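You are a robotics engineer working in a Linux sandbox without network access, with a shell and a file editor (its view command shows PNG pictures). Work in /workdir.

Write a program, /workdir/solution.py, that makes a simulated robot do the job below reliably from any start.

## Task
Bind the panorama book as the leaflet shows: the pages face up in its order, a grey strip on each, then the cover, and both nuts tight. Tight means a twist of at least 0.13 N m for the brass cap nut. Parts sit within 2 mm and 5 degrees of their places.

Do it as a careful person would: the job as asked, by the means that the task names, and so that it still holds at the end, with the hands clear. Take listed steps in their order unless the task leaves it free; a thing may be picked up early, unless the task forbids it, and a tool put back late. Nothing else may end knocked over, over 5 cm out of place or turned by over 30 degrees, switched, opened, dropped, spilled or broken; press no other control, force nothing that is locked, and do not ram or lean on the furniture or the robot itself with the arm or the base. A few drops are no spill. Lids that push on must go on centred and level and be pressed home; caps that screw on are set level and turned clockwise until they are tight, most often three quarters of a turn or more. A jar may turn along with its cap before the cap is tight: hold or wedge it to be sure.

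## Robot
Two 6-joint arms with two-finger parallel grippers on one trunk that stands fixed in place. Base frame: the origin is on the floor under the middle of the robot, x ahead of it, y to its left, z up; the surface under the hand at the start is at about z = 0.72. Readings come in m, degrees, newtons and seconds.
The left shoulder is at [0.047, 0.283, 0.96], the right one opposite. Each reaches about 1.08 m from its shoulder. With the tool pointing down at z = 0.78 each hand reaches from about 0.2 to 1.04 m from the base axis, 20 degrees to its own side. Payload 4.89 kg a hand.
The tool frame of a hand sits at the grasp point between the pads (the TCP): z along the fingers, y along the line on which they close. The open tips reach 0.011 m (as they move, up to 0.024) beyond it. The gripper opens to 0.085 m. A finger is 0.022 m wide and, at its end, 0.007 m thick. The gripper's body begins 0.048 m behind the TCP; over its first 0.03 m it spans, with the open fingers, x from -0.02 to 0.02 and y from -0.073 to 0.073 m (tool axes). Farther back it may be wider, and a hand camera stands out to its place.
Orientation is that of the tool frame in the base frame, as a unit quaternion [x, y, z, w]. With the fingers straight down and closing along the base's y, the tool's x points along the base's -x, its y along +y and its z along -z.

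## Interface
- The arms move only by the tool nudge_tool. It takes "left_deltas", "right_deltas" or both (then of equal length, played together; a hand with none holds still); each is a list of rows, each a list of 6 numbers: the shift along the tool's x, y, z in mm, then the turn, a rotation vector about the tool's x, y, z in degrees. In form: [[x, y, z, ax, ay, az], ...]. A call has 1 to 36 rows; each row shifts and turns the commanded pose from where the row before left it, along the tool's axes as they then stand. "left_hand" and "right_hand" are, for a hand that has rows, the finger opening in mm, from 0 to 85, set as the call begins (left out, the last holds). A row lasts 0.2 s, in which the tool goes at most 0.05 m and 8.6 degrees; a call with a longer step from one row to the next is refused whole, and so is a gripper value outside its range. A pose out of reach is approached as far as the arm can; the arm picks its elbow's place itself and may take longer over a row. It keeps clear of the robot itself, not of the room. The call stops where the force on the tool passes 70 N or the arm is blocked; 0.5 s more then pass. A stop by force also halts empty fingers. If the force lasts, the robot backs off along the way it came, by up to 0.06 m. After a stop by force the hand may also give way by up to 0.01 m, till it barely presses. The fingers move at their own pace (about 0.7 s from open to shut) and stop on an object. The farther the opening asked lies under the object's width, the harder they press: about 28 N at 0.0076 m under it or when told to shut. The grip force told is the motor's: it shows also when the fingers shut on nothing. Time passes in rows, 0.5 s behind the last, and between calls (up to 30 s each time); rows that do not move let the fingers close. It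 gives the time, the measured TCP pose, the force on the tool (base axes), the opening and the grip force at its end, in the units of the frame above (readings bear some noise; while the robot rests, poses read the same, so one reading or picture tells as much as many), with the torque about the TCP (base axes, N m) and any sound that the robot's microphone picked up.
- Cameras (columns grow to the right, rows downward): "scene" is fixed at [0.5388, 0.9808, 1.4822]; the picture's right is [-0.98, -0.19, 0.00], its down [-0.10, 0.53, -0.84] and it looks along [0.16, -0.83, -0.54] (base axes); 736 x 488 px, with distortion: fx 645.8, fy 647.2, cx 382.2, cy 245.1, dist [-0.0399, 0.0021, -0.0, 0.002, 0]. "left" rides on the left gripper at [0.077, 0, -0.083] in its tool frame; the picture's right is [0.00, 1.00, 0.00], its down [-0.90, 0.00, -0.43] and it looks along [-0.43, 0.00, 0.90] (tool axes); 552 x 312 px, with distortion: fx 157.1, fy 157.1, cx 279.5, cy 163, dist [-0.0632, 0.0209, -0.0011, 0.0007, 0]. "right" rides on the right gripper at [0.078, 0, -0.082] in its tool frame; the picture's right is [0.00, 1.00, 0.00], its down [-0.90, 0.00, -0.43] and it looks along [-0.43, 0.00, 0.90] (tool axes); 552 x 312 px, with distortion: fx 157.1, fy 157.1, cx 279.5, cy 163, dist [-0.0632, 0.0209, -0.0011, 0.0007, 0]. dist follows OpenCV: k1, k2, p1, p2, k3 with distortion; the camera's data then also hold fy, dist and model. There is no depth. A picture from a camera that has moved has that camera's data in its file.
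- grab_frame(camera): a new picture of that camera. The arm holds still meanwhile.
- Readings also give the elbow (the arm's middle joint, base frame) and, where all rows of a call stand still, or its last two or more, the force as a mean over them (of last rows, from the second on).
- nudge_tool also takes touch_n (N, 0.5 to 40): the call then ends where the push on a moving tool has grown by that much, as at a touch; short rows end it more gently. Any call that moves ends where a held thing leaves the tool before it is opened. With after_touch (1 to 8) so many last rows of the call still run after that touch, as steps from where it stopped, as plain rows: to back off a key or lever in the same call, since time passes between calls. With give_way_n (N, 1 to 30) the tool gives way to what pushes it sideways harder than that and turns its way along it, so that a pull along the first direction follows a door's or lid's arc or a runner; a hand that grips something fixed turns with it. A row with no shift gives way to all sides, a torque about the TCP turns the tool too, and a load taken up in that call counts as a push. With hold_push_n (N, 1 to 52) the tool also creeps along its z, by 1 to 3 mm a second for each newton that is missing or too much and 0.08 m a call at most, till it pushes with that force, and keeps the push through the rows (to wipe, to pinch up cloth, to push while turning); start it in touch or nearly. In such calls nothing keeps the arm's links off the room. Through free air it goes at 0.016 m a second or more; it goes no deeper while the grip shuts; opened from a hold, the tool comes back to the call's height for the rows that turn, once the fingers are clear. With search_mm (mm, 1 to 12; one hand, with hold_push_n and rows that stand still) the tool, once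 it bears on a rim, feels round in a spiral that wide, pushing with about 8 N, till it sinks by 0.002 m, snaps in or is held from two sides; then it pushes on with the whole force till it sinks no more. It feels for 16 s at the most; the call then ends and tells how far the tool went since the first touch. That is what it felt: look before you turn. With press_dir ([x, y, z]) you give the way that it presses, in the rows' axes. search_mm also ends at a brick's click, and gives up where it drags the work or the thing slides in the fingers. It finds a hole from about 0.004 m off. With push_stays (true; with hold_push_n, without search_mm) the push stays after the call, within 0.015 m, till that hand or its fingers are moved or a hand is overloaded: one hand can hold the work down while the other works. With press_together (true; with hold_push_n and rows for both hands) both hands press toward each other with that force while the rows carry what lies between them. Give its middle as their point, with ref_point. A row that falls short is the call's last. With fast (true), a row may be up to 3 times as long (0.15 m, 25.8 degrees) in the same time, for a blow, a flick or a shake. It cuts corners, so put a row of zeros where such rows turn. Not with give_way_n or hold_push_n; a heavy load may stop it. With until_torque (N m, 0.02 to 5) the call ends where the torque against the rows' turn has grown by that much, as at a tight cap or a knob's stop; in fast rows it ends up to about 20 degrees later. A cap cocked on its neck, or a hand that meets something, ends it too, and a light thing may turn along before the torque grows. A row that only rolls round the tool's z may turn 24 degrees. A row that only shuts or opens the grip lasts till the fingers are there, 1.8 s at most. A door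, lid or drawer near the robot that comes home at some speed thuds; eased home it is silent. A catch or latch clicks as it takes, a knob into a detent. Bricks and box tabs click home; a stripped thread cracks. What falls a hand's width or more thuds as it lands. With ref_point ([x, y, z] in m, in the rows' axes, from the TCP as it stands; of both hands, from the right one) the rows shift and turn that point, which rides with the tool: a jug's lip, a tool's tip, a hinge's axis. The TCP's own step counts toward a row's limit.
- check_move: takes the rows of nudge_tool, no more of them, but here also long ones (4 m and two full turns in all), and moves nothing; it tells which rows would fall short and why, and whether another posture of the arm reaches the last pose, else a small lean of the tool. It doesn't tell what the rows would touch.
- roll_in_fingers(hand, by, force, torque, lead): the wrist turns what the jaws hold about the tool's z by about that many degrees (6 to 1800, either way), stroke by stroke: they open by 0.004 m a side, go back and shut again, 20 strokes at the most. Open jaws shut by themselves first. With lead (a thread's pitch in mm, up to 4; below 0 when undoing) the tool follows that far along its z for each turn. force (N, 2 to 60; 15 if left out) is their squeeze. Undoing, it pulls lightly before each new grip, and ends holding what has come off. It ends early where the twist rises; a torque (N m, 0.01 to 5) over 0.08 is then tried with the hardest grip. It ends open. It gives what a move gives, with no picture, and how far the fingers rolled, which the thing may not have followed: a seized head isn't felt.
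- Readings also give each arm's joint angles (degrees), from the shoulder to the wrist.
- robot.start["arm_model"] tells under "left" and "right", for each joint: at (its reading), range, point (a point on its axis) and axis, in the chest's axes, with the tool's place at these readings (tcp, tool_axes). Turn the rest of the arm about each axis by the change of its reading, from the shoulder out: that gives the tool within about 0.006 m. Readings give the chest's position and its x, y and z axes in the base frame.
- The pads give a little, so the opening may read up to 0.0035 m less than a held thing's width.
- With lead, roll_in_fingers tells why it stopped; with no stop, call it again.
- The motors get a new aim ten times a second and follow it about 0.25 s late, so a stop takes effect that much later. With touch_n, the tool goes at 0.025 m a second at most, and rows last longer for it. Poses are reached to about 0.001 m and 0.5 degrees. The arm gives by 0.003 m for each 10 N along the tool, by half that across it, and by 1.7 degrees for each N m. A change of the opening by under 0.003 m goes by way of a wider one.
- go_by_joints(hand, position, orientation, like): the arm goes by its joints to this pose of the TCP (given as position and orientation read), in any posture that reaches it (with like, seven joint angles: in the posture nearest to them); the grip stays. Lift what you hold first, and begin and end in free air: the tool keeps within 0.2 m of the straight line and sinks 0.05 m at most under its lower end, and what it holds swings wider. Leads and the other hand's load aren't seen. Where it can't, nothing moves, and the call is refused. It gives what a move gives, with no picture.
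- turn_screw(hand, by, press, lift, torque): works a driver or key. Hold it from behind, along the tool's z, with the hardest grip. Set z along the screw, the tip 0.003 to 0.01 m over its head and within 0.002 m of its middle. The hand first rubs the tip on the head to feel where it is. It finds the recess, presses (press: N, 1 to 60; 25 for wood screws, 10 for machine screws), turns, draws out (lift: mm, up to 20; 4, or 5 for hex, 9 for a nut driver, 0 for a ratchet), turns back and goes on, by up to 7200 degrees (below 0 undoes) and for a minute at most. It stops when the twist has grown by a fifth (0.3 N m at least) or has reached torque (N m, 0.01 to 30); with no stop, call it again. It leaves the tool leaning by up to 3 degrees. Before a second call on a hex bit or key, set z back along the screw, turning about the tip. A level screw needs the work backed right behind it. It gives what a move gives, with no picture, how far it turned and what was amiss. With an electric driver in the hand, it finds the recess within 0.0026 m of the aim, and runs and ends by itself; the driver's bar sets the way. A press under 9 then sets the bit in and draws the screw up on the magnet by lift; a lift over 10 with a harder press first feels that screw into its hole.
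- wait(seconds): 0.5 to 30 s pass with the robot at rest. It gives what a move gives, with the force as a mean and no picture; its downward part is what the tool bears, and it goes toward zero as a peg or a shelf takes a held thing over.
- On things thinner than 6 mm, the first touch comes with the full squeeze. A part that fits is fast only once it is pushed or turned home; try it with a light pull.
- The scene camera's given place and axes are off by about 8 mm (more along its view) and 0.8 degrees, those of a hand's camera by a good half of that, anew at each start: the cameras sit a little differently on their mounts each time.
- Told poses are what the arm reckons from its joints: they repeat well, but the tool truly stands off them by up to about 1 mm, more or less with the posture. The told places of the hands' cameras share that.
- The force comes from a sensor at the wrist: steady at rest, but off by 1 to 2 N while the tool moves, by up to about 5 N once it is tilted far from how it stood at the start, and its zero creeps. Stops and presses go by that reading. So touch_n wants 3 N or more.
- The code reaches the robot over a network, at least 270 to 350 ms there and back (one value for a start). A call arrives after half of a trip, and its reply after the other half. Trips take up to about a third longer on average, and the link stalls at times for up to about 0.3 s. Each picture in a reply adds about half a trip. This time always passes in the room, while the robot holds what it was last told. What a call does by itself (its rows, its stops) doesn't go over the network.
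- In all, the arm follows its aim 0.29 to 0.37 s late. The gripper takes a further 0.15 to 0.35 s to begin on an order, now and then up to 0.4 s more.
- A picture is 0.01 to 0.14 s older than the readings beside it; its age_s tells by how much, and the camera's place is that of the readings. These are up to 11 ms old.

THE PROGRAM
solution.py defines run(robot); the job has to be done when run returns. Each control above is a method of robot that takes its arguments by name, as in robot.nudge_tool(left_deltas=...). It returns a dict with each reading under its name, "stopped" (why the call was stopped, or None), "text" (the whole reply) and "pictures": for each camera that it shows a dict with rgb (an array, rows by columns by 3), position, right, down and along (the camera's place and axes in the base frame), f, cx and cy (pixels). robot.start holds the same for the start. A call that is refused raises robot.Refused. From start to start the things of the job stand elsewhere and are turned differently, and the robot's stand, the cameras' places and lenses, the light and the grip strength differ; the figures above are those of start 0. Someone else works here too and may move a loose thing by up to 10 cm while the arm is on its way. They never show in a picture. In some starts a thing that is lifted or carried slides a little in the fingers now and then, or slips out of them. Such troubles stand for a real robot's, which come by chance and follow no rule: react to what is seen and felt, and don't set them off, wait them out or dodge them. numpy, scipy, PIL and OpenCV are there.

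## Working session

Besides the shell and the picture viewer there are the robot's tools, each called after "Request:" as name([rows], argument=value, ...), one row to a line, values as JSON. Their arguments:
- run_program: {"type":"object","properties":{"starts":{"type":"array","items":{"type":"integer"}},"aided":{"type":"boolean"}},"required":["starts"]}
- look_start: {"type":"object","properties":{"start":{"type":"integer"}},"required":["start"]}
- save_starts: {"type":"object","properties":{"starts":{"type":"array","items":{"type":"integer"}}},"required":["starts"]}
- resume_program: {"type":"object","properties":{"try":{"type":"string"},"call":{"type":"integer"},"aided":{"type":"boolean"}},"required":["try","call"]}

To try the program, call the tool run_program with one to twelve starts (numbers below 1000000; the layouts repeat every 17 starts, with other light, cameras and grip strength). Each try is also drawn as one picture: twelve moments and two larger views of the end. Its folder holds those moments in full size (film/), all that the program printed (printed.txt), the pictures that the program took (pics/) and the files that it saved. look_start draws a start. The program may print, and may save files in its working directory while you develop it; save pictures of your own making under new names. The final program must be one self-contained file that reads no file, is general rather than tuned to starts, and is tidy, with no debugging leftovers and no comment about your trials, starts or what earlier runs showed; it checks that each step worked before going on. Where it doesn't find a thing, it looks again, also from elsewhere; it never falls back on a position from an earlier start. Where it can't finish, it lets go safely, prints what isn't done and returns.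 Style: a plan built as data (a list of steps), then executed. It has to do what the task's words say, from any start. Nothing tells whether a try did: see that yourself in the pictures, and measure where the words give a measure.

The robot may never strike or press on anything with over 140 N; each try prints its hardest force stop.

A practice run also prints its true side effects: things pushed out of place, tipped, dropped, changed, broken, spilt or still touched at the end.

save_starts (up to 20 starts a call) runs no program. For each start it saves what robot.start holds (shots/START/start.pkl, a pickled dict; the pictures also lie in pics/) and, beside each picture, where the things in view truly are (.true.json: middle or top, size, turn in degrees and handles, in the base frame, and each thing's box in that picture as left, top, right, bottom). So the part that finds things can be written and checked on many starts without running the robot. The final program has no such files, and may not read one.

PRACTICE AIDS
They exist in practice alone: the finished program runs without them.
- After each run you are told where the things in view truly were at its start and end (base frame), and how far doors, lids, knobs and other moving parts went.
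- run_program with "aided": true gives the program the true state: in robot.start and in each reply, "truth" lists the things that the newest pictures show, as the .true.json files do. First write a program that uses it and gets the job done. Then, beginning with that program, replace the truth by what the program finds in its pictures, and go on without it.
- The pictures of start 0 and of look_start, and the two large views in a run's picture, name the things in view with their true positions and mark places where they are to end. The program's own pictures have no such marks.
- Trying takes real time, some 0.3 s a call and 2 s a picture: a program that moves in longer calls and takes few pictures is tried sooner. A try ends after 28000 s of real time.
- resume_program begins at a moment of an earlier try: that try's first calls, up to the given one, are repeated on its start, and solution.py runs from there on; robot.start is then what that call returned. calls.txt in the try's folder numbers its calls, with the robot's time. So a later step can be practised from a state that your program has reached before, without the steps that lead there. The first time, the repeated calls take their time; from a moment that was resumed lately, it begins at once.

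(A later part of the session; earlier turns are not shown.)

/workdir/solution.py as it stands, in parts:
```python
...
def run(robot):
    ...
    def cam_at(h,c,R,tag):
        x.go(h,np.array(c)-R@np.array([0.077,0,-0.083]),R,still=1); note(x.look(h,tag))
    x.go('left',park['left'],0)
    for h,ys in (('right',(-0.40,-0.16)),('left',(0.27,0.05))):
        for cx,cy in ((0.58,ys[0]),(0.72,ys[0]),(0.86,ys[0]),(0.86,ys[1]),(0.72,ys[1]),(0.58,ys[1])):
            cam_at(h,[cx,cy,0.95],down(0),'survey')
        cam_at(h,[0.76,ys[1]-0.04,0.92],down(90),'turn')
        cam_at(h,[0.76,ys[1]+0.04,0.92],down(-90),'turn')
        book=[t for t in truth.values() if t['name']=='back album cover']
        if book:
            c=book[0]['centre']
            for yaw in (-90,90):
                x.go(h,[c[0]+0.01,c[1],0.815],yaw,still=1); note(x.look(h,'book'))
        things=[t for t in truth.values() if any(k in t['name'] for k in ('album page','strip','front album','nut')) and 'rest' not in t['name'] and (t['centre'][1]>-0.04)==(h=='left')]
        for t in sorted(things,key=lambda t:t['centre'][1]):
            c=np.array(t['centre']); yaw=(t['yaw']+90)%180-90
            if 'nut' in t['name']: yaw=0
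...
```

Request:
run_program(starts=[0,3,5,6], aided=true)

```text
start 0: the program ran to its end; ended at 142 s after 97 calls; force stops 0; side effects: none; picture: runs/005_start0/film.png
truly, at the start (base frame, m): red album page middle [0.666, -0.019, 0.74], turned 8.0 degrees; spacer strip middle [0.666, 0.055, 0.728], turned -18.0 degrees; yellow album page middle [0.768, -0.318, 0.74], turned -91.0 degrees; spacer strip middle [0.94, 0.146, 0.729], turned -92.0 degrees; green album page middle [0.912, 0.135, 0.734], turned 49.0 degrees; spacer strip middle [0.679, -0.068, 0.739], turned -1.0 degrees; blue album page middle [0.903, -0.306, 0.733], turned 75.0 degrees; spacer strip middle [0.589, 0.082, 0.722], turned 78.0 degrees; purple album page middle [0.724, 0.275, 0.732], turned -174.0 degrees; spacer strip middle [0.733, -0.116, 0.739], turned -124.0 degrees; front album cover middle [0.665, -0.355, 0.737], turned 79.0 degrees; brass cap nut middle [0.92, -0.115, 0.726], turned -41.0 degrees; brass cap nut middle [0.898, -0.004, 0.726], turned 76.0 degrees; page rest middle [0.755, 0.185, 0.728], turned -90.0 degrees; cover rest middle [0.768, -0.318, 0.728], turned -91.0 degrees; strip rest middle [0.679, -0.068, 0.728], turned -1.0 degrees
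truly, at the end (base frame, m): red album page middle [0.666, -0.019, 0.74], turned 8.0 degrees; spacer strip middle [0.666, 0.055, 0.728], turned -18.0 degrees; yellow album page middle [0.768, -0.318, 0.74], turned -91.0 degrees; spacer strip middle [0.94, 0.146, 0.729], turned -92.0 degrees; green album page middle [0.912, 0.135, 0.734], turned 49.0 degrees; spacer strip middle [0.679, -0.068, 0.739], turned -1.0 degrees; blue album page middle [0.903, -0.306, 0.733], turned 75.0 degrees; spacer strip middle [0.589, 0.082, 0.722], turned 78.0 degrees; purple album page middle [0.724, 0.275, 0.732], turned -174.0 degrees; spacer strip middle [0.733, -0.116, 0.739], turned -124.0 degrees; front album cover middle [0.665, -0.355, 0.737], turned 79.0 degrees; brass cap nut middle [0.92, -0.115, 0.726], turned -41.0 degrees; brass cap nut middle [0.898, -0.004, 0.726], turned 76.0 degrees; red clip cup middle [0.67, 0.56, 0.741], turned -90.0 degrees; green clip cup middle [0.67, 0.645, 0.741], turned -90.0 degrees; yellow felt pen middle [0.8, 0.576, 0.795], turned -90.0 degrees
 1.0, 0.0, 0.003] F [-0.1, -0.2, -0.3] M [0.03, -0.01, -0.01] w 0.0851 0.1 t 109.8 None
look 36 left brass cap nut [ 0.801  -0.0081  0.8975]
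GO [ 0.668  -0.0035  0.815 ] left p [0.6678, -0.0028, 0.8155] q [0.157, 0.988, -0.001, 0.001] F [-0.1, 0.4, 0.3] M [-0.04, 0.02, 0.0] w 0.0851 0.0 t 112.6 None
look 37 left spacer strip [0.5952 0.0215 0.8988]
GO [0.702  0.1011 0.815 ] left p [0.7026, 0.1008, 0.8153] q [0.157, 0.988, -0.001, 0.0] F [0.2, -0.7, 0.2] M [0.12, 0.03, -0.01] w 0.0851 0.0 t 114.8 None
look 38 left spacer strip [0.63   0.1252 0.8988]
GO [0.647  0.0901 0.815 ] left p [0.6462, 0.0902, 0.8151] q [-0.628, 0.778, 0.0, 0.001] F [0.2, -0.7, -0.2] M [0.12, 0.07, 0.0] w 0.0851 0.1 t 119.0 None
look 39 left spacer strip [0.6306 0.015  0.8985]
GO [0.5394 0.113  0.815 ] left p [0.5393, 0.1126, 0.8153] q [-0.631, 0.775, 0.001, 0.001] F [0.8, 0.0, 0.3] M [0.01, 0.12, -0.02] w 0.0851 0.1 t 121.2 None
look 40 left spacer strip [0.5244 0.0376 0.8988]
GO [0.9666 0.114  0.815 ] left p [0.9281, 0.1133, 0.8139] q [-0.434, 0.901, 0.0, 0.0] F [0.3, 0.2, 0.0] M [0.0, 0.06, 0.0] w 0.0851 0.0 t 124.7 None
look 41 left green album page [0.881  0.0532 0.8974]
GO [0.8836 0.1862 0.815 ] left p [0.8836, 0.1869, 0.8152] q [-0.416, 0.91, -0.001, 0.002] F [0.8, -0.4, 0.3] M [0.06, 0.12, -0.02] w 0.0851 0.1 t 126.9 None
look 42 left green album page [0.8337 0.1279 0.8985]
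GO [0.9957 0.1641 0.815 ] left p [0.948, 0.1731, 0.8158] q [-0.584, 0.812, -0.002, 0.0] F [-0.1, 0.3, -0.1] M [-0.02, 0.02, 0.0] w 0.0851 0.1 t 128.9 None
look 43 left spacer strip [0.9235 0.1007 0.8989]
GO [0.8857 0.1679 0.815 ] left p [0.8853, 0.1678, 0.8138] q [-0.694, 0.72, 0.001, -0.001] F [1.2, 0.5, 0.0] M [-0.06, 0.19, -0.01] w 0.0851 0.0 t 131.1 None
look 44 left spacer strip [0.8829 0.0912 0.8973]
GO [0.7496 0.2224 0.815 ] left p [0.7498, 0.2226, 0.8149] q [-0.054, 0.999, -0.001, 0.001] F [0.1, -0.4, -0.1] M [0.06, 0.02, -0.01] w 0.0851 0.1 t 134.9 None
look 45 left purple album page [0.6737 0.2146 0.8985]
GO [0.7381 0.3318 0.815 ] left p [0.7379, 0.3318, 0.8157] q [-0.05, 0.999, 0.002, 0.001] F [0.4, -0.2, 0.4] M [0.04, 0.07, 0.01] w 0.0851 0.1 t 137.1 None
look 46 left purple album page [0.6617 0.324  0.8989]
GO [0.7  0.25 0.95] left p [0.7002, 0.2505, 0.9502] q [0.0, 1.0, -0.003, -0.002] F [0.3, -0.1, -0.1] M [0.03, 0.06, -0.01] w 0.0851 0.0 t 139.2 None
GO [0.55 0.5  1.02] left p [0.5498, 0.4985, 1.0209] q [0.0, 1.0, -0.002, 0.0] F [0.5, 0.4, 0.6] M [-0.04, 0.09, -0.02] w 0.0851 0.0 t 141.6 None

start 3: the program ran to its end; ended at 148 s after 97 calls; force stops 0; side effects: none; picture: runs/005_start3/film.png
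truly, at the start (base frame, m): red album page middle [0.866, 0.179, 0.74], turned 56.0 degrees; spacer strip middle [0.656, 0.003, 0.735], turned -100.0 degrees; yellow album page middle [0.714, -0.049, 0.736], turned -118.0 degrees; spacer strip middle [0.7, 0.122, 0.731], turned 171.0 degrees; green album page middle [0.662, 0.146, 0.74], turned -89.0 degrees; spacer strip middle [0.6, -0.04, 0.722], turned 89.0 degrees; blue album page middle [0.917, -0.083, 0.723], turned -91.0 degrees; spacer strip middle [0.605, 0.142, 0.722], turned 84.0 degrees; purple album page middle [0.745, 0.274, 0.738], turned -85.0 degrees; spacer strip middle [0.628, -0.165, 0.731], turned -117.0 degrees; front album cover middle [0.827, -0.331, 0.734], turned -96.0 degrees; brass cap nut middle [0.816, -0.101, 0.726], turned 12.0 degrees; brass cap nut middle [0.899, 0.04, 0.726], turned -138.0 degrees; cover rest middle [0.755, -0.235, 0.728], turned -90.0 degrees; page rest middle [0.755, 0.235, 0.728], turned -90.0 degrees; strip rest middle [0.698, 0.0, 0.728], turned 0.0 degrees
truly, at the end (base frame, m): red album page middle [0.866, 0.179, 0.74], turned 56.0 degrees; spacer strip middle [0.656, 0.003, 0.735], turned -100.0 degrees; yellow album page middle [0.714, -0.049, 0.736], turned -118.0 degrees; spacer strip middle [0.7, 0.122, 0.731], turned 171.0 degrees; green album page middle [0.662, 0.146, 0.74], turned -89.0 degrees; spacer strip middle [0.6, -0.04, 0.722], turned 89.0 degrees; blue album page middle [0.917, -0.083, 0.723], turned -91.0 degrees; spacer strip middle [0.605, 0.142, 0.722], turned 84.0 degrees; purple album page middle [0.745, 0.274, 0.738], turned -85.0 degrees; spacer strip middle [0.628, -0.165, 0.731], turned -117.0 degrees; front album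 cover middle [0.827, -0.331, 0.734], turned -96.0 degrees; brass cap nut middle [0.816, -0.101, 0.726], turned 12.0 degrees; brass cap nut middle [0.899, 0.04, 0.726], turned -138.0 degrees; yellow felt pen middle [0.8, 0.626, 0.795], turned -90.0 degrees; orange felt pen middle [0.8, 0.674, 0.795], turned -90.0 degrees; red felt pen middle [0.85, 0.626, 0.795], turned -90.0 degrees
, -0.002] F [0.6, -0.2, 0.1] M [0.06, 0.08, -0.01] w 0.0851 0.0 t 106.9 None
look 36 left brass cap nut [0.8422 0.095  0.8997]
GO [0.7111 0.0645 0.815 ] left p [0.7107, 0.0646, 0.8134] q [0.078, 0.997, 0.0, 0.003] F [-0.1, -0.4, 0.2] M [0.05, -0.01, -0.01] w 0.0851 0.1 t 109.6 None
look 37 left spacer strip [0.6343 0.0768 0.8963]
GO [0.7284 0.1732 0.815 ] left p [0.7285, 0.1728, 0.8156] q [0.079, 0.997, 0.001, -0.001] F [0.3, -0.7, -0.1] M [0.09, 0.04, -0.01] w 0.0851 0.1 t 111.9 None
look 38 left spacer strip [0.6526 0.185  0.899 ]
GO [0.6618 0.1561 0.815 ] left p [0.6621, 0.1564, 0.8139] q [-0.67, 0.742, -0.003, -0.001] F [0.4, 0.1, -0.3] M [0.0, 0.08, -0.01] w 0.0851 0.2 t 115.9 None
look 39 left spacer strip [0.654  0.0805 0.8976]
GO [0.5524 0.1676 0.815 ] left p [0.5528, 0.1671, 0.8151] q [-0.67, 0.742, 0.0, -0.001] F [0.2, -0.1, 0.1] M [0.02, 0.04, 0.0] w 0.0851 0.0 t 118.2 None
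look 40 left spacer strip [0.5449 0.091  0.8987]
GO [0.6074 0.125  0.815 ] left p [0.6068, 0.1253, 0.8153] q [0.703, 0.711, 0.0, -0.001] F [-0.1, -0.3, 0.1] M [0.05, 0.0, 0.0] w 0.0851 0.1 t 124.2 None
look 41 left green album page [0.6056 0.2021 0.8989]
GO [0.7173 0.127  0.815 ] left p [0.7178, 0.1275, 0.8151] q [0.699, 0.715, 0.003, 0.001] F [-0.6, -0.3, -0.1] M [0.05, -0.08, -0.01] w 0.0851 0.0 t 126.4 None
look 42 left green album page [0.715  0.2041 0.8986]
GO [0.9228 0.1648 0.815 ] left p [0.9231, 0.1644, 0.8144] q [-0.468, 0.884, 0.001, -0.002] F [0.2, -0.3, 0.0] M [0.04, 0.03, -0.01] w 0.0851 0.1 t 131.9 None
look 43 left red album page [0.8803 0.1011 0.8981]
GO [0.8316 0.2263 0.815 ] left p [0.8311, 0.2259, 0.8148] q [-0.472, 0.882, 0.001, 0.002] F [0.1, -0.1, -0.3] M [0.02, 0.02, -0.01] w 0.0851 0.2 t 134.1 None
look 44 left red album page [0.7883 0.1622 0.8979]
GO [0.692  0.2493 0.815 ] left p [0.6925, 0.2498, 0.8146] q [0.676, 0.737, -0.002, 0.001] F [0.2, 0.3, 0.1] M [-0.03, 0.03, 0.01] w 0.0851 0.2 t 139.3 None
look 45 left purple album page [0.6856 0.3271 0.8976]
GO [0.8015 0.2589 0.815 ] left p [0.8016, 0.259, 0.8153] q [0.676, 0.737, -0.002, 0.001] F [-0.1, 0.8, -0.2] M [-0.12, 0.01, -0.01] w 0.0851 0.1 t 141.5 None
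look 46 left purple album page [0.795  0.3361 0.8984]
GO [0.7  0.25 0.95] left p [0.6998, 0.2487, 0.9493] q [0.002, 1.0, 0.0, 0.0] F [0.2, 0.1, -0.2] M [-0.01, 0.05, -0.01] w 0.0851 0.0 t 145.2 None
GO [0.55 0.5  1.02] left p [0.5488, 0.4992, 1.0204] q [-0.002, 1.0, -0.002, 0.002] F [0.1, 0.3, 0.1] M [-0.03, 0.01, -0.01] w 0.0851 0.1 t 147.6 None

start 5: the program ran to its end; ended at 162 s after 97 calls; force stops 0; side effects: none; picture: runs/005_start5/film.png
truly, at the start (base frame, m): red album page middle [0.915, 0.092, 0.74], turned 109.0 degrees; spacer strip middle [1.007, -0.069, 0.722], turned 80.0 degrees; yellow album page middle [0.805, -0.435, 0.74], turned -90.0 degrees; spacer strip middle [0.663, -0.222, 0.722], turned 89.0 degrees; green album page middle [0.703, -0.057, 0.74], turned -61.0 degrees; spacer strip middle [0.645, -0.148, 0.726], turned -122.0 degrees; blue album page middle [0.95, -0.356, 0.735], turned -127.0 degrees; spacer strip middle [0.769, -0.252, 0.736], turned 15.0 degrees; purple album page middle [0.805, 0.035, 0.74], turned -90.0 degrees; spacer strip middle [0.797, -0.159, 0.735], turned 90.0 degrees; front album cover middle [0.717, -0.435, 0.739], turned -90.0 degrees; brass cap nut middle [0.866, -0.072, 0.726], turned -148.0 degrees; brass cap nut middle [0.939, -0.27, 0.726], turned 51.0 degrees; page rest middle [0.805, 0.035, 0.728], turned -90.0 degrees; cover rest middle [0.805, -0.435, 0.728], turned -90.0 degrees; strip rest middle [0.748, -0.2, 0.728], turned 0.0 degrees
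truly, at the end (base frame, m): red album page middle [0.915, 0.092, 0.74], turned 109.0 degrees; spacer strip middle [1.007, -0.069, 0.722], turned 80.0 degrees; yellow album page middle [0.805, -0.435, 0.74], turned -90.0 degrees; spacer strip middle [0.663, -0.222, 0.722], turned 89.0 degrees; green album page middle [0.703, -0.057, 0.74], turned -61.0 degrees; spacer strip middle [0.645, -0.148, 0.726], turned -122.0 degrees; blue album page middle [0.95, -0.356, 0.735], turned -127.0 degrees; spacer strip middle [0.769, -0.252, 0.736], turned 15.0 degrees; purple album page middle [0.805, 0.035, 0.74], turned -90.0 degrees; spacer strip middle [0.797, -0.159, 0.735], turned 90.0 degrees; front album cover middle [0.717, -0.435, 0.739], turned -90.0 degrees; brass cap nut middle [0.866, -0.072, 0.726], turned -148.0 degrees; brass cap nut middle [0.939, -0.27, 0.726], turned 51.0 degrees; cover rest middle [0.805, -0.435, 0.728], turned -90.0 degrees; red felt pen middle [0.9, 0.426, 0.795], turned -90.0 degrees
.8608 0.2706 0.9518]
GO [0.937 0.05  0.867] left p [0.9346, 0.1495, 0.867] q [0.0, 1.0, -0.002, 0.004] F [0.4, -0.4, -0.5] M [0.07, 0.09, 0.0] w 0.0851 0.0 t 126.5 None
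look 36 left survey [0.8573 0.1498 0.9497]
GO [0.797 0.05  0.867] left p [0.7969, 0.0499, 0.8668] q [0.0, 1.0, 0.0, 0.0] F [0.4, 0.0, -0.2] M [0.01, 0.09, 0.0] w 0.0851 0.1 t 129.2 None
look 37 left survey [0.7207 0.0493 0.9502]
GO [0.657 0.05  0.867] left p [0.6569, 0.0503, 0.8667] q [0.0, 1.0, 0.0, 0.0] F [0.4, -0.2, -0.1] M [0.05, 0.08, -0.01] w 0.0851 0.1 t 131.8 None
look 38 left survey [0.5805 0.0501 0.9502]
GO [0.76  0.087 0.837] left p [0.7604, 0.0872, 0.8364] q [-0.706, 0.708, 0.0, -0.001] F [0.1, -0.3, -0.4] M [0.05, 0.03, 0.0] w 0.0851 0.2 t 135.9 None
look 39 left turn [0.7606 0.0101 0.92  ]
GO [0.76  0.013 0.837] left p [0.76, 0.0127, 0.8361] q [0.706, 0.708, 0.002, 0.001] F [0.3, 0.1, -0.6] M [0.01, 0.09, 0.0] w 0.0851 0.1 t 142.2 None
look 40 left turn [0.7596 0.089  0.9199]
GO [ 0.9   -0.2    0.815] left p [0.8264, -0.0896, 0.8251] q [0.706, 0.708, 0.002, 0.001] F [0.1, 0.1, -0.9] M [0.0, 0.05, 0.0] w 0.0851 0.1 t 144.6 None
look 41 left book [ 0.8261 -0.0131  0.9092]
GO [ 0.9   -0.2    0.815] left p [0.8271, -0.0916, 0.8253] q [0.683, 0.731, 0.003, 0.005] F [0.4, 0.3, -0.2] M [-0.02, 0.09, 0.0] w 0.0851 0.0 t 146.4 None
look 42 left book [ 0.8212 -0.0148  0.9079]
GO [0.75  0.015 0.815] left p [0.7495, 0.0157, 0.8152] q [0.707, 0.708, 0.001, -0.001] F [0.1, -0.2, -0.4] M [0.04, 0.04, 0.0] w 0.0851 0.1 t 149.1 None
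look 43 left purple album page [0.7499 0.0917 0.8992]
GO [0.86  0.015 0.815] left p [0.8596, 0.0146, 0.8145] q [0.706, 0.708, 0.0, -0.002] F [0.2, -0.3, -0.3] M [0.04, 0.03, -0.01] w 0.0851 0.0 t 151.4 None
look 44 left purple album page [0.8601 0.091  0.8985]
GO [0.8695 0.0552 0.815 ] left p [0.8698, 0.0557, 0.8152] q [0.582, 0.813, -0.002, 0.003] F [0.0, -0.6, -0.6] M [0.09, 0.01, -0.01] w 0.0851 0.1 t 153.8 None
look 45 left red album page [0.8453 0.1284 0.8977]
GO [0.9735 0.091  0.815 ] left p [0.9137, 0.0714, 0.8145] q [0.582, 0.813, -0.002, 0.003] F [0.3, -0.3, -0.1] M [0.05, 0.06, 0.0] w 0.0851 0.0 t 156.1 None
look 46 left red album page [0.889  0.1444 0.8973]
GO [0.7  0.25 0.95] left p [0.6995, 0.2498, 0.9501] q [-0.003, 1.0, 0.003, 0.003] F [0.4, -0.2, -0.2] M [0.05, 0.08, -0.01] w 0.0851 0.0 t 159.5 None
GO [0.55 0.5  1.02] left p [0.5512, 0.5001, 1.0201] q [0.003, 1.0, -0.002, -0.002] F [-0.2, 0.1, -0.4] M [0.01, -0.02, -0.01] w 0.0851 0.0 t 162.0 None

start 6: the program ran to its end; ended at 155 s after 97 calls; force stops 0; side effects: none; picture: runs/005_start6/film.png
truly, at the start (base frame, m): red album page middle [0.867, 0.28, 0.734], turned -92.0 degrees; spacer strip middle [0.66, 0.144, 0.738], turned -140.0 degrees; yellow album page middle [0.733, -0.282, 0.74], turned -91.0 degrees; spacer strip middle [0.867, 0.111, 0.726], turned -14.0 degrees; green album page middle [0.693, 0.272, 0.735], turned 180.0 degrees; spacer strip middle [0.621, -0.1, 0.722], turned 91.0 degrees; blue album page middle [0.809, -0.332, 0.739], turned -90.0 degrees; spacer strip middle [0.781, -0.056, 0.728], turned 91.0 degrees; purple album page middle [0.66, 0.029, 0.739], turned 176.0 degrees; spacer strip middle [0.705, -0.147, 0.739], turned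 1.0 degrees; front album cover middle [0.623, -0.264, 0.739], turned -65.0 degrees; brass cap nut middle [0.933, 0.053, 0.726], turned -52.0 degrees; brass cap nut middle [0.902, -0.003, 0.726], turned 28.0 degrees; cover rest middle [0.733, -0.282, 0.728], turned -91.0 degrees; page rest middle [0.737, 0.199, 0.728], turned -85.0 degrees; strip rest middle [0.704, -0.053, 0.728], turned 1.0 degrees
truly, at the end (base frame, m): red album page middle [0.867, 0.28, 0.734], turned -92.0 degrees; spacer strip middle [0.66, 0.144, 0.738], turned -140.0 degrees; yellow album page middle [0.733, -0.282, 0.74], turned -91.0 degrees; spacer strip middle [0.867, 0.111, 0.726], turned -14.0 degrees; green album page middle [0.693, 0.272, 0.735], turned 180.0 degrees; spacer strip middle [0.621, -0.1, 0.722], turned 91.0 degrees; blue album page middle [0.809, -0.332, 0.739], turned -90.0 degrees; spacer strip middle [0.781, -0.056, 0.728], turned 91.0 degrees; purple album page middle [0.66, 0.029, 0.739], turned 176.0 degrees; spacer strip middle [0.705, -0.147, 0.739], turned 1.0 degrees; front album cover middle [0.623, -0.264, 0.739], turned -65.0 degrees; brass cap nut middle [0.933, 0.053, 0.726], turned -52.0 degrees; brass cap nut middle [0.902, -0.003, 0.726], turned 28.0 degrees; red clip cup middle [0.67, 0.56, 0.741], turned -90.0 degrees; green clip cup middle [0.67, 0.645, 0.741], turned -90.0 degrees; pen block middle [0.85, 0.6, 0.738], turned -90.0 degrees
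826, 0.8148] q [0.034, 0.999, 0.001, -0.004] F [-0.1, -0.3, 0.6] M [0.04, -0.02, 0.01] w 0.0853 0.1 t 121.7 None
look 36 left purple album page [0.6041 0.0879 0.8974]
GO [ 0.953 -0.002  0.815] left p [0.8894, 0.0179, 0.8155] q [0.008, 1.0, -0.001, 0.002] F [-0.5, 0.1, 0.7] M [-0.02, -0.07, 0.01] w 0.0853 0.0 t 124.6 None
look 37 left brass cap nut [0.8092 0.0194 0.8972]
GO [0.953 0.108 0.815] left p [0.8963, 0.0299, 0.8157] q [0.009, 1.0, -0.002, 0.003] F [0.0, -0.4, 0.5] M [0.05, 0.0, 0.01] w 0.0853 0.1 t 126.4 None
look 38 left brass cap nut [0.8154 0.0317 0.8968]
GO [0.8731 0.0528 0.815 ] left p [0.8727, 0.0523, 0.815] q [0.122, 0.993, -0.001, 0.001] F [0.0, -0.2, 0.2] M [0.02, 0.0, 0.02] w 0.0853 0.0 t 128.6 None
look 39 left spacer strip [0.7949 0.0726 0.8968]
GO [0.8997 0.1595 0.815 ] left p [0.8999, 0.1601, 0.8152] q [0.122, 0.993, 0.002, -0.001] F [-0.2, -0.1, 0.3] M [0.03, -0.03, 0.02] w 0.0853 0.1 t 131.0 None
look 40 left spacer strip [0.8223 0.1791 0.8973]
GO [0.7107 0.1147 0.815 ] left p [0.7099, 0.1138, 0.8146] q [-0.344, 0.939, 0.0, 0.001] F [0.5, 0.1, 0.4] M [0.01, 0.07, 0.02] w 0.0853 0.0 t 134.2 None
look 41 left spacer strip [0.6487 0.0622 0.8964]
GO [0.64  0.199 0.815] left p [0.6404, 0.1989, 0.8152] q [-0.344, 0.939, -0.001, 0.001] F [0.0, -0.2, 0.2] M [0.03, 0.0, 0.01] w 0.0853 0.0 t 136.7 None
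look 42 left spacer strip [0.5789 0.1472 0.8969]
GO [0.713 0.217 0.815] left p [0.7136, 0.2166, 0.8142] q [0.0, 1.0, 0.001, -0.003] F [-0.4, 0.0, 0.5] M [-0.02, -0.06, 0.02] w 0.0853 0.0 t 139.7 None
look 43 left green album page [0.6341 0.2165 0.8969]
GO [0.713 0.327 0.815] left p [0.7135, 0.3276, 0.815] q [0.003, 1.0, -0.003, 0.003] F [-0.1, -0.4, 0.3] M [0.07, -0.02, 0.02] w 0.0853 0.1 t 142.1 None
look 44 left green album page [0.6329 0.3283 0.8965]
GO [0.9227 0.2981 0.815 ] left p [0.922, 0.2982, 0.8145] q [-0.695, 0.719, 0.004, 0.0] F [-0.1, 0.0, 0.3] M [-0.01, -0.01, 0.01] w 0.0853 0.1 t 146.3 None
look 45 left red album page [0.9194 0.218  0.8962]
GO [0.8127 0.3019 0.815 ] left p [0.8135, 0.302, 0.8147] q [-0.695, 0.719, -0.003, 0.001] F [0.1, -0.5, 0.0] M [0.08, 0.01, 0.01] w 0.0853 0.0 t 148.8 None
look 46 left red album page [0.8098 0.2225 0.8965]
GO [0.7  0.25 0.95] left p [0.7004, 0.25, 0.9501] q [0.0, 1.0, -0.002, -0.003] F [0.5, 0.5, 0.3] M [-0.05, 0.08, 0.03] w 0.0853 0.1 t 152.8 None
GO [0.55 0.5  1.02] left p [0.5496, 0.4994, 1.0202] q [0.0, 1.0, 0.001, 0.003] F [0.1, -0.1, 0.3] M [0.03, -0.01, 0.01] w 0.0853 0.1 t 155.3 None
```

```bash
ls /workdir/runs
```

```text
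002_start1
003_start0
004_start0
005_start0
005_start3
005_start5
005_start6
```

```bash
cd /workdir; python3 - <<'EOF'
import pickle,numpy as np
from scipy.spatial.transform import Rotation as Ro
np.set_printoptions(precision=3,suppress=True,linewidth=160)
for s in (0,3,5,6):
    log=pickle.load(open(f'runs/005_start{s}/log.pkl','rb'))
    for h in ('left','right'):
        M=[]
        for e in log:
            if e[0]!=h: continue
            p=e[2]['pictures'][h]; st=e[3]
            R=Ro.from_quat(st[h+'_orientation']).as_matrix(); t=np.array(st[h+'_position'])
            C=np.c_[p['right'],p['down'],p['along']]
            M.append(np.r_[R.T@(p['position']-t)*1000,(R.T@C)[:,2],(R.T@C)[:,0]])
        M=np.array(M); print(s,h,len(M),M.mean(0),M.std(0)[:3],M.std(0)[3:]*1000, p['f'],p['fy'],p['cx'],p['cy'],p['dist'])
    am=log[0][2]['arm_model']
    for h in am:
        P=np.array(am[h]['point']);A=np.array(am[h]['axis']);n=A[1]
        f=lambda v:np.linalg.norm(v-(v@n)*n)
        print('   ',h,P[0],f(P[3]-P[1]),f(P[4]-P[3]),(P[5]-P[0])@n,(P[6]-P[5])@A[5],P[5][2]-am[h]['tcp'][2],am[h]['range'][3],log[0][2]['chest position'])
EOF
python3 - <<'EOF'
import cv2,numpy as np
a=cv2.imread('/workdir/shots/12/pics/000_scene.png')[20:310,90:320]
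b=cv2.imread('/workdir/shots/15/pics/000_scene.png')[70:360,0:230]
c=cv2.imread('/workdir/shots/8/pics/000_scene.png')[0:290,380:610]
im=np.hstack([a,b,c]); im=(255*(im/255.)**0.6).astype(np.uint8)
cv2.imwrite('/workdir/v/a.png',cv2.resize(im,None,fx=2.2,fy=2.2,interpolation=cv2.INTER_CUBIC))
EOF
```

```text
0 left 24 [ 76.633  -0.009 -83.491  -0.429   0.001   0.903  -0.      1.     -0.001] [0.317 0.449 0.184] [1.373 1.639 0.671 0.932 0.025 1.815] 157.1 157.1 279.5 163.0 [-0.063  0.021 -0.001  0.001  0.   ]
0 right 22 [ 78.861  -0.296 -83.034  -0.43    0.001   0.903   0.      1.     -0.001] [0.467 0.695 0.179] [1.771 1.332 0.857 0.965 0.029 1.192] 157.1 157.1 279.5 163.0 [-0.063  0.021 -0.001  0.001  0.   ]
    left [0.06 0.42 0.  ] 0.42497000708751637 0.3919697690861716 -0.13401197999999998 0.10004686000000003 0.2421 [2.0, 164.0] [-0.0002, -0.0, 0.9598]
    right [ 0.06 -0.42  0.  ] 0.4250157878491518 0.39198634825810286 0.13393995999999997 -0.10001396000000008 0.242 [2.0, 164.0] [-0.0002, -0.0, 0.9598]
3 left 24 [ 76.846   0.064 -83.455  -0.43    0.001   0.903   0.002   1.     -0.   ] [0.278 0.331 0.154] [0.905 0.901 0.412 1.103 0.032 1.015] 157.1 157.1 279.5 163.0 [-0.063  0.021 -0.001  0.001  0.   ]
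3 right 22 [ 76.861  -0.628 -83.544  -0.431   0.001   0.903   0.001   1.      0.   ] [0.622 0.581 0.177] [1.031 1.174 0.505 2.067 0.037 0.701] 157.1 157.1 279.5 163.0 [-0.063  0.021 -0.001  0.001  0.   ]
    left [0.06 0.42 0.  ] 0.42499902937271333 0.3920544571947453 -0.13400838999999998 0.10004610999999992 0.24230000000000002 [2.0, 164.0] [0.0001, -0.0001, 0.9601]
    right [ 0.06 -0.42  0.  ] 0.42498245180663397 0.3920622990640553 0.13397744 -0.10001834000000003 0.24219999999999997 [2.0, 164.0] [0.0001, -0.0001, 0.9601]
5 left 14 [ 76.527   0.041 -83.519  -0.43    0.001   0.903   0.      1.     -0.001] [0.265 0.302 0.311] [1.283 0.827 0.619 0.507 0.015 1.058] 157.1 157.1 279.5 163.0 [-0.063  0.021 -0.001  0.001  0.   ]
5 right 32 [ 77.422  -0.05  -83.678  -0.431   0.001   0.902  -0.      1.     -0.001] [0.446 0.744 0.195] [1.169 1.117 0.552 0.886 0.025 1.101] 157.1 157.1 279.5 163.0 [-0.063  0.021 -0.001  0.001  0.   ]
    left [0.06 0.42 0.  ] 0.42501652757295777 0.3919858797890986 -0.13398828999999995 0.1000617 0.24200000000000002 [2.0, 164.0] [0.0002, -0.0001, 0.96]
    right [ 0.06 -0.42  0.  ] 0.42497040125272145 0.3919750622015898 0.13394172000000001 -0.09995664999999992 0.24209999999999998 [2.0, 164.0] [0.0002, -0.0001, 0.96]
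6 left 24 [ 80.006   0.189 -82.004  -0.43   -0.      0.903  -0.001   1.     -0.   ] [0.252 0.224 0.239] [0.844 1.039 0.399 0.819 0.026 1.031] 157.1 157.1 279.5 163.0 [-0.063  0.021 -0.001  0.001  0.   ]
6 right 22 [ 76.739   0.427 -83.644  -0.43   -0.001   0.903  -0.001   1.      0.   ] [0.616 0.665 0.188] [0.624 0.984 0.291 0.76  0.023 1.089] 157.1 157.1 279.5 163.0 [-0.063  0.021 -0.001  0.001  0.   ]
    left [0.06 0.42 0.  ] 0.42494533235029974 0.3920016955163025 -0.13401545999999998 0.10005341 0.24200000000000002 [2.0, 164.0] [0.0001, 0.0, 0.9601]
    right [ 0.06 -0.42  0.  ] 0.4249994670399679 0.39195829719279424 0.13401186999999998 -0.09998109999999992 0.242 [2.0, 164.0] [0.0001, 0.0, 0.9601]
```

View /workdir/v/a.png

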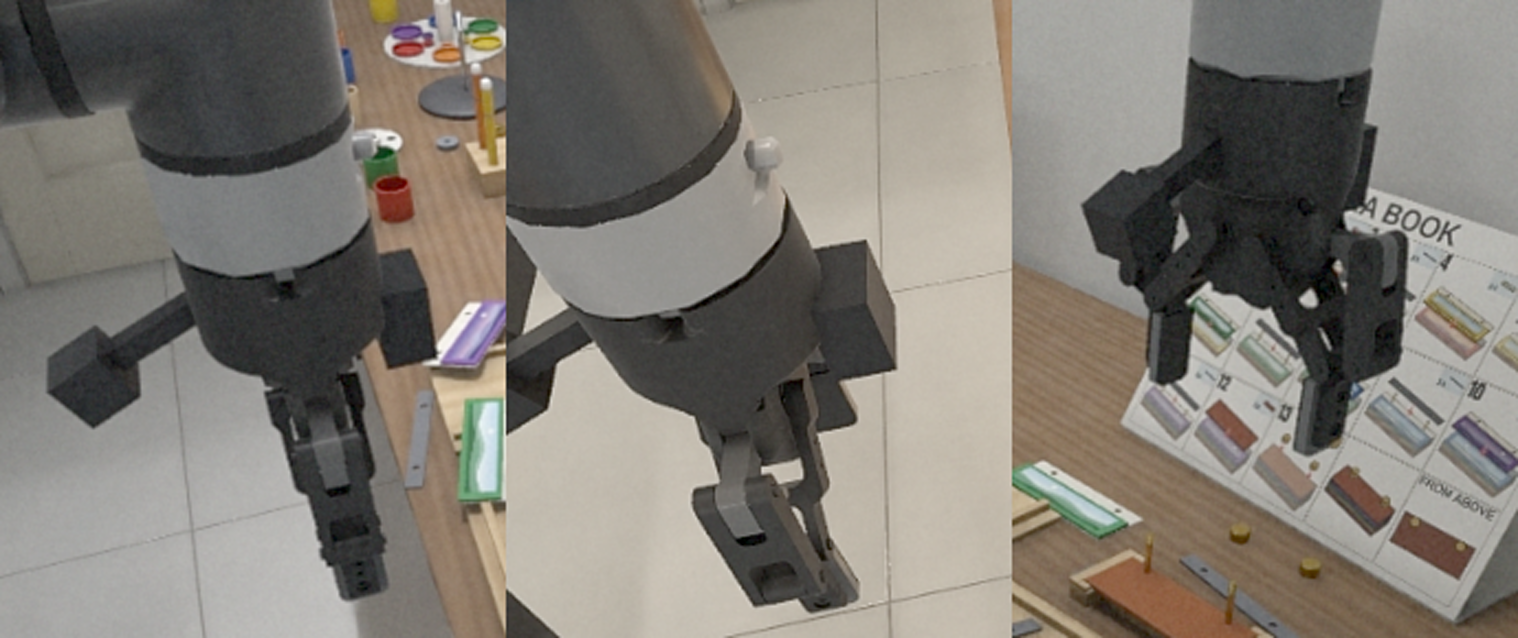

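```bash
cd /workdir; python3 - <<'EOF'
import pickle,numpy as np
from scipy.spatial.transform import Rotation as Ro
np.set_printoptions(precision=2,suppress=True,linewidth=160)
for s in (0,3,5,6):
    log=pickle.load(open(f'runs/005_start{s}/log.pkl','rb'))
    for h in ('left','right'):
        A=[];b=[];P=[]
        for e in log:
            if e[0]!=h: continue
            p=e[2]['pictures'][h]; st=e[3]
            C=np.c_[p['right'],p['down'],p['along']]; t=np.array(st[h+'_position'])
            A.append(np.c_[C,np.eye(3)[:,:2]]); b.append((p['position']-t)*1000);P.append(t)
        x,*_=np.linalg.lstsq(np.vstack(A),np.hstack(b),rcond=None)
        r=(np.hstack(b)-np.vstack(A)@x).reshape(-1,3)
        print(s,h,x,r.std(0))
        if s==5 and h=='right': print(np.c_[np.array(P)*1000,r][:14])
EOF
```

```text
0 left [  -0.08  -33.59 -108.37    0.2     0.27] [0.26 0.26 0.19]
0 right [  -0.03  -34.95 -108.58   -0.61   -0.88] [0.22 0.17 0.22]
3 left [   0.06  -33.47 -108.39   -0.14    0.32] [0.19 0.2  0.19]
3 right [   0.1   -33.54 -108.57    0.92   -0.41] [0.21 0.25 0.16]
5 left [   0.03  -33.4  -108.45    0.43   -0.23] [0.13 0.18 0.34]
5 right [  -0.07  -33.4  -108.67   -0.84    0.21] [0.15 0.18 0.16]
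[[ 656.1  -399.9   866.4     0.15    0.27    0.08]
 [ 796.8  -399.9   867.7     0.09    0.05   -0.38]
 [ 937.8  -399.8   866.7    -0.08   -0.1     0.01]
 [ 936.1  -160.1   866.8    -0.1     0.01    0.  ]
 [ 797.6  -160.5   868.3    -0.1     0.07    0.02]
 [ 657.4  -160.2   867.6    -0.07    0.35    0.1 ]
 [ 759.7  -122.6   837.2    -0.02   -0.07    0.03]
 [ 760.   -196.9   836.8    -0.06   -0.03   -0.17]
 [ 900.4  -200.6   815.2     0.14   -0.02    0.01]
 [ 900.2  -200.4   815.3     0.14    0.23    0.22]
 [ 750.4  -454.7   816.1    -0.05    0.13   -0.3 ]
 [ 859.1  -454.9   814.3     0.16   -0.16    0.02]
 [ 662.6  -455.9   814.9     0.08    0.36   -0.  ]
 [ 772.1  -453.9   814.8    -0.38    0.06    0.2 ]]
6 left [   0.    -36.82 -108.35   -0.34    0.03] [0.16 0.19 0.26]
6 right [  -0.13  -33.43 -108.58    0.81    0.49] [0.16 0.23 0.19]
```

```bash
cd /workdir; cat > dev/v0.py <<'EOF'
import numpy as np, cv2, pickle
from scipy.spatial.transform import Rotation as Ro
np.set_printoptions(precision=2,suppress=True,linewidth=170)
def pose(p=(0,0,0),R=None):
    T=np.eye(4); T[:3,3]=p
    if R is not None: T[:3,:3]=R
    return T
def twist(v): return pose(v[:3],Ro.from_rotvec(v[3:]).as_matrix())
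def inv(T): return pose(-T[:3,:3].T@T[:3,3],T[:3,:3].T)
def ap(T,P): return np.asarray(P)@T[:3,:3].T+T[:3,3]
def rot(ax,d): return Ro.from_euler(ax,d,degrees=True).as_matrix()
class Cam:
    def __init__(s): s.mount=None
class View:
    def __init__(s,pic,cam,width,reading):
        s.pic=pic; s.cam=cam; s.width=width; s.rgb=pic['rgb'].astype(np.float32); s.reading=np.array(reading)
        s.told=pose(pic['position'],Ro.from_matrix(np.c_[pic['right'],pic['down'],pic['along']]).as_matrix())
    @property
    def tool(s): return s.told@inv(s.cam.told)
    @property
    def T(s): return s.tool@s.cam.mount
    def proj_c(s,X):
        p=s.pic; z=np.maximum(X[...,2],1e-3); x=X[...,0]/z; y=X[...,1]/z; r=np.minimum(x*x+y*y,9); k1,k2,p1,p2,k3=p['dist']
        g=1+r*(k1+r*(k2+r*k3))
        return np.stack([p['cx']+p['f']*(x*g+2*p1*x*y+p2*(r+2*x*x)),p['cy']+p['fy']*(y*g+p1*(r+2*y*y)+2*p2*x*y)],-1)
    def proj(s,P): return s.proj_c(ap(inv(s.T),P))
def load(path):
    log=pickle.load(open(path,'rb')); cams={h:Cam() for h in ('left','right')}; V={'left':[],'right':[]}
    for e in log:
        if e[0] in V:
            h=e[0]; v=View(e[2]['pictures'][h],cams[h],e[3][h+'_gripper_width'],e[3][h+'_position']); v.tag=e[1]; V[h].append(v)
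    for h in V:
        if not V[h]: continue
        A=np.vstack([np.c_[v.told[:3,:3],np.eye(3)[:,:2]] for v in V[h]]); b=np.hstack([v.told[:3,3]-v.reading for v in V[h]])
        x=np.linalg.lstsq(A,b,rcond=None)[0]
        a=np.arctan2(0.430,0.903); R=np.array([[0,-np.cos(a),-np.sin(a)],[1,0,0],[0,-np.sin(a),np.cos(a)]])
        cams[h].told=pose(R@x[:3],R); cams[h].mount=cams[h].told.copy()
    return V,cams,(log[-1][2] if log[-1][0]=='truth' else None)
def samp(img,uv):
    uv=np.asarray(uv,np.float32); sh=uv.shape[:-1]; u=uv.reshape(sh[0],-1,2)
    return cv2.remap(img,u[...,0],u[...,1],cv2.INTER_CUBIC,borderMode=cv2.BORDER_REPLICATE).reshape(*sh,-1)
def ortho(v,T,hx,hy,res):
    X,Y=np.meshgrid(np.arange(-hx,hx,res),np.arange(hy,-hy,-res)); P=np.stack([X,Y,0*X],-1)
    return np.clip(samp(v.rgb,v.proj(ap(T,P))),0,255).astype(np.uint8)[:,:,::-1].copy()
def features_ba(views,cam):
    res=0.001; Tp=pose((0.78,np.mean([v.T[1,3] for v in views]),0.735)); hx,hy=0.3,0.35
    obs=[]
    for it in range(2):
        O=[cv2.cvtColor(ortho(v,Tp,hx,hy,res),cv2.COLOR_BGR2GRAY) for v in views]
        X,Y=np.meshgrid(np.arange(-hx,hx,res),np.arange(hy,-hy,-res)); P=ap(Tp,np.stack([X,Y,0*X],-1))
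        M=[]
        for v in views:
            u=v.proj(P); M.append(((u[...,0]>20)&(u[...,0]<530)&(u[...,1]>8)&(u[...,1]<175)&(np.linalg.norm(P[...,:2]-v.T[:2,3],axis=-1)<0.2)).astype(np.uint8))
        obs=[]
        for i,v in enumerate(views):
            c=cv2.goodFeaturesToTrack(O[i],60,0.03,8,mask=M[i],blockSize=5)
            if c is None: continue
            for j,w in enumerate(views):
                if j==i or (M[i]&M[j]).sum()<3000: continue
                m=(M[i]&M[j])>0; Oj=np.clip(O[j]*(O[i][m].mean()/O[j][m].mean()),0,255).astype(np.uint8)
                d,ok,_=cv2.calcOpticalFlowPyrLK(O[i],Oj,c,None,winSize=(11,11),maxLevel=2)
                e,ok2,_=cv2.calcOpticalFlowPyrLK(Oj,O[i],d,None,winSize=(11,11),maxLevel=2)
                for a,b,bb,o in zip(c[:,0],d[:,0],e[:,0],ok[:,0]&ok2[:,0]):
                    if o and np.linalg.norm(a-bb)<0.3 and 0<b[0]<O[i].shape[1]-1 and 0<b[1]<O[i].shape[0]-1 and M[j][int(b[1]),int(b[0])]:
                        f=lambda q,vv:ap(inv(vv.T),ap(Tp,[-hx+q[0]*res,hy-q[1]*res,0]))
                        obs.append((i,j,f(a,v),f(b,w)))
        I=np.array([o[0] for o in obs]);J=np.array([o[1] for o in obs]);A=np.array([o[2] for o in obs]);B=np.array([o[3] for o in obs])
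        from scipy.optimize import least_squares
        tools=np.array([v.tool for v in views])
        def r(x):
            T=tools@(cam.told@twist(x)); a=np.einsum('nij,nj->ni',T[I,:3,:3],A); b=np.einsum('nij,nj->ni',T[J,:3,:3],B); n=np.cross(a,b); n/=np.linalg.norm(n,axis=1)[:,None]
            return np.r_[np.sum(n*(T[I,:3,3]-T[J,:3,3]),1)/0.0003,x[:3]/0.003*0.3,x[3:]/0.006*0.3]
        s=least_squares(r,np.zeros(6),loss='cauchy',x_scale=1e-3)
        cam.mount=cam.told@twist(s.x); print('  ba',len(obs),s.x[:3]*1000,np.degrees(s.x[3:]),np.median(np.abs(s.fun))*0.3, cam.mount[:3,3]*1000)
EOF
cat > dev/t1.py <<'EOF'
from v0 import *
for s in (0,3,5,6):
    V,cams,truth=load(f'../runs/005_start{s}/log.pkl')
    for h in V:
        print(s,h); features_ba(V[h],cams[h])
    pickle.dump({h:c.mount for h,c in cams.items()},open(f'mount{s}.pkl','wb'))
EOF
cd dev; time python3 t1.py
```

```text
0 left
  ba 1335 [-2.71  2.2  -0.34] [-0.12  0.1   0.03] 0.33273306849323137 [ 75.09  -2.79 -84.65]
  ba 1341 [-2.71  2.84 -1.88] [-0.15  0.1   0.02] 0.33793558756945336 [ 75.17  -2.79 -86.32]
0 right
  ba 1600 [-0.43  7.55 -0.34] [-0.19  0.15  0.13] 0.25554380361110834 [ 71.57  -0.47 -86.57]
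  ba 1717 [-0.43  6.08  2.99] [-0.16  0.16  0.12] 0.24482025095188067 [ 71.46  -0.46 -82.93]
3 left
  ba 1829 [ 4.25  2.47 -1.99] [-0.51  0.2  -0.2 ] 0.2838830783776252 [ 75.45   4.31 -86.33]
  ba 1778 [ 4.25  3.44 -4.07] [-0.51  0.2  -0.2 ] 0.2874189048009819 [ 75.47   4.31 -88.63]
3 right
  ba 1542 [ 0.02  0.85 -6.62] [-0.34  0.04  0.13] 0.2771254630669627 [ 79.04   0.13 -89.95]
  ba 1548 [-0.03 -0.44 -3.94] [-0.34  0.06  0.14] 0.28491550720367287 [ 79.05   0.07 -86.97]
5 left
  ba 896 [ 0.19 -4.64 11.24] [ 0.35 -0.27 -0.09] 0.23227580279125637 [ 76.15   0.22 -71.42]
  ba 915 [ 0.23 -3.61  9.05] [ 0.34 -0.28 -0.09] 0.23528170438309218 [ 76.16   0.27 -73.84]
5 right
  ba 3329 [-2.58 -3.68 -0.61] [-0.07  0.19  0.25] 0.27289722021278495 [ 80.46  -2.65 -82.72]
  ba 3379 [-2.58 -3.23 -1.53] [-0.06  0.18  0.26] 0.2737317845209748 [ 80.45  -2.64 -83.74]
6 left
  ba 977 [ 3.2   3.51 16.94] [-0.37  0.41 -0.69] 0.25907229361510614 [ 69.38   3.2  -68.2 ]
  ba 1241 [ 3.2   6.83 10.65] [-0.3   0.41 -0.68] 0.26846179584302776 [ 69.08   3.21 -75.31]
6 right
  ba 1440 [-5.19  1.87 -9.12] [-0.64  0.27  0.4 ] 0.2850708484256768 [ 79.09  -5.32 -92.7 ]
  ba 1331 [-5.22  1.17 -7.4 ] [-0.62  0.28  0.39] 0.28872985384469435 [ 78.99  -5.36 -90.85]
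real	0m36.048s
user	0m40.882s
sys	0m4.922s
```

```bash
cd /workdir/dev; cat > t2.py <<'EOF'
from v0 import *
from scipy.optimize import least_squares
def edges(v,imgs,mount,segs,reach):
    out=[]
    for k,(a,b,o) in enumerate(segs):
        P=np.array(a)+np.linspace(0,1,8)[:,None]*(np.array(b)-a); pr=lambda Q:v.proj_c(ap(inv(mount),Q))
        u=pr(P); t=pr(P+0.01*(np.array(b)-a))-u; t/=np.linalg.norm(t,axis=1)[:,None]; n=np.c_[-t[:,1],t[:,0]]
        n*=np.sign(np.sum(n*(pr(P+1e-4*np.array(o))-u),1))[:,None]
        s=np.arange(-reach-1,reach+1.01,0.25)
        pf=samp(imgs,u[:,None]+s[None,:,None]*n[:,None]).mean(-1)
        g=pf[:,4:]-pf[:,:-4]; i=np.clip(g.argmax(1),1,g.shape[1]-2); r=np.arange(len(i))
        d=s[2:-2][i]+0.125*(g[r,i-1]-g[r,i+1])/(g[r,i-1]-2*g[r,i]+g[r,i+1])
        out.append((k,u+d[:,None]*n,n))
    return out
def segs(w,xf=-0.011,xn=0.011,zt=0.0108):
    S=[]
    for s in (-1,1):
        y=s*w/2
        S+=[((0.007,y,zt),(-0.007,y,zt),(0,0,1)),((xf,y,zt-0.006),(xf,y,zt-0.034),(-1,0,0)),((xn,y+s*0.0015,zt),(xn,y+s*0.0055,zt),(0,0,1))]
    return S
for s in (0,3,5,6):
    V,cams,truth=load(f'../runs/005_start{s}/log.pkl'); M=pickle.load(open(f'mount{s}.pkl','rb'))
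    for h in V:
        v=V[h][0]; img=np.median([u.rgb for u in V[h]],0).astype(np.float32); m=M[h].copy(); m[2,3]=cams[h].told[2,3]; w=np.mean([u.width for u in V[h]])
        m0=m.copy()
        for reach in (9,4,2):
            E=edges(v,img,m,segs(w),reach); S=segs(w)
            def r(x):
                mm=m0.copy(); mm[:3,3]+=x; o=[]
                for k,q,n in E:
                    a,b,_=S[k]; P=np.array(a)+np.linspace(0,1,8)[:,None]*(np.array(b)-a); o.append(np.sum((v.proj_c(ap(inv(mm),P))-q)*n,1))
                return np.hstack(o)
            so=least_squares(r,np.zeros(3),loss='cauchy',f_scale=0.5,x_scale=1e-3); m=m0.copy(); m[:3,3]+=so.x
        print(s,h,w,so.x*1000,so.fun.reshape(6,8).mean(1),so.fun.reshape(6,8).std(1))
        M[h][2,3]=m[2,3]
    pickle.dump(M,open(f'mount{s}.pkl','wb'))
EOF
python3 t2.py
```

```text
0 left 0.0851 [ 1.53 -0.1  -0.68] [-0.16  1.53  0.43 -0.08  1.76  0.06] [0.2  0.14 0.72 0.27 0.18 0.13]
0 right 0.08509999999999998 [-0.55 -0.22 -0.57] [-0.1   0.12  3.51 -0.15  0.17  3.23] [0.11 0.06 0.61 0.13 0.1  1.07]
3 left 0.0851 [-0.21 -0.35  6.07] [-0.16  0.21  2.62 -0.09  0.13  3.23] [0.1  0.1  0.17 0.04 0.08 0.37]
3 right 0.08509999999999998 [-0.03 -0.01 -0.8 ] [-0.22  0.3   1.97 -0.18  0.24  2.2 ] [0.09 0.09 0.05 0.07 0.06 0.06]
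5 left 0.08509999999999998 [ 0.01 -0.37  0.45] [-0.09  0.15  2.83 -0.24  0.34  2.19] [0.12 0.13 0.33 0.06 0.08 0.3 ]
5 right 0.0851 [-0.44 -0.13  2.55] [-1.   -0.42 -0.32 -1.04  0.34 -0.04] [0.99 1.31 1.88 2.03 0.69 2.06]
6 left 0.0853 [-0.3  -0.28  2.6 ] [-0.02  0.07  2.13 -0.2   0.24  2.9 ] [0.09 0.11 3.88 0.07 0.08 0.32]
6 right 0.08529999999999999 [-0.02  0.01  2.14] [-0.01  0.04  4.09 -0.18  0.2   4.55] [0.1  0.09 1.14 0.09 0.08 1.56]
```

```bash
cd /workdir/dev; sed -i 's/,((xn,y+s\*0.0015,zt),(xn,y+s\*0.0055,zt),(0,0,1))\]/]/; s/reshape(6,8)/reshape(4,8)/g' t2.py; python3 t2.py; cat > t3.py <<'EOF'
from v0 import *
def get(s):
    V,cams,truth=load(f'../runs/005_start{s}/log.pkl'); M=pickle.load(open(f'mount{s}.pkl','rb'))
    for h in V: cams[h].mount=M[h]
    return V,truth
def show(V,t,z,hx,hy,res,n=2,grid=0.01):
    T=pose([*t['centre'][:2],z],rot('z',t['yaw'])); vs=[v for h in V for v in V[h] if v.proj(T[:3,3])[1]<185 and v.proj(T[:3,3])[1]>30]
    vs.sort(key=lambda v:np.linalg.norm(v.T[:3,3]-T[:3,3])); out=[]
    for v in vs[:n]:
        im=ortho(v,T,hx,hy,res)
        for k in np.arange(-20,21)*grid:
            c=int(round((k+hx)/res)); r=int(round((hy-k)/res))
            if 0<=c<im.shape[1]: im[:8,c]=(0,255,255); im[im.shape[0]//2-3:im.shape[0]//2+3,c]=(0,255,255)
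            if 0<=r<im.shape[0]: im[r,:8]=(0,255,255); im[r,im.shape[1]//2-3:im.shape[1]//2+3]=(0,255,255)
        cv2.putText(im,str(ap(inv(T),v.T[:3,3]).round(3)),(10,im.shape[0]-6),0,0.5,(255,255,255),1); out.append(im)
    return np.hstack(out)
if __name__=='__main__':
    V,truth=get(5); f=lambda n:[t for t in truth if n in t['name']][0]
    rows=[show(V,f('purple album'),0.7425,0.08,0.036,0.0002),show(V,f('front album'),0.741,0.08,0.036,0.0002),show(V,f('back album'),0.740,0.08,0.045,0.0002)]
    rows.append(show(V,[t for t in truth if t['centre'][0]==0.663][0],0.7235,0.08,0.016,0.0002))
    cv2.imwrite('../v/a.png',np.vstack(rows))
EOF
python3 t3.py
```

```text
0 left 0.0851 [-0.92 -0.12 -1.08] [ 0.   -0.01 -0.    0.  ] [0.09 0.1  0.11 0.08]
0 right 0.08509999999999998 [-0.78 -0.24 -0.8 ] [ 0.04 -0.03 -0.05  0.03] [0.14 0.07 0.13 0.07]
3 left 0.0851 [-0.44 -0.33  5.88] [-0.02  0.02  0.02 -0.03] [0.08 0.08 0.04 0.1 ]
3 right 0.08509999999999998 [-0.48  0.   -1.08] [-0.03  0.03  0.03 -0.03] [0.07 0.1  0.09 0.05]
5 left 0.08509999999999998 [-0.35 -0.38  0.14] [ 0.1  -0.09 -0.1   0.09] [0.12 0.18 0.1  0.09]
5 right 0.0851 [-0.49 -0.02 -9.22] [ 0.01 -0.02 -0.01  0.01] [0.1  0.13 0.11 0.08]
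6 left 0.0853 [-0.53 -0.25  2.4 ] [ 0.07 -0.05 -0.06  0.06] [0.12 0.08 0.06 0.07]
6 right 0.08529999999999999 [-0.2   0.02  1.97] [ 0.06 -0.06 -0.05  0.05] [0.08 0.08 0.08 0.07]
```

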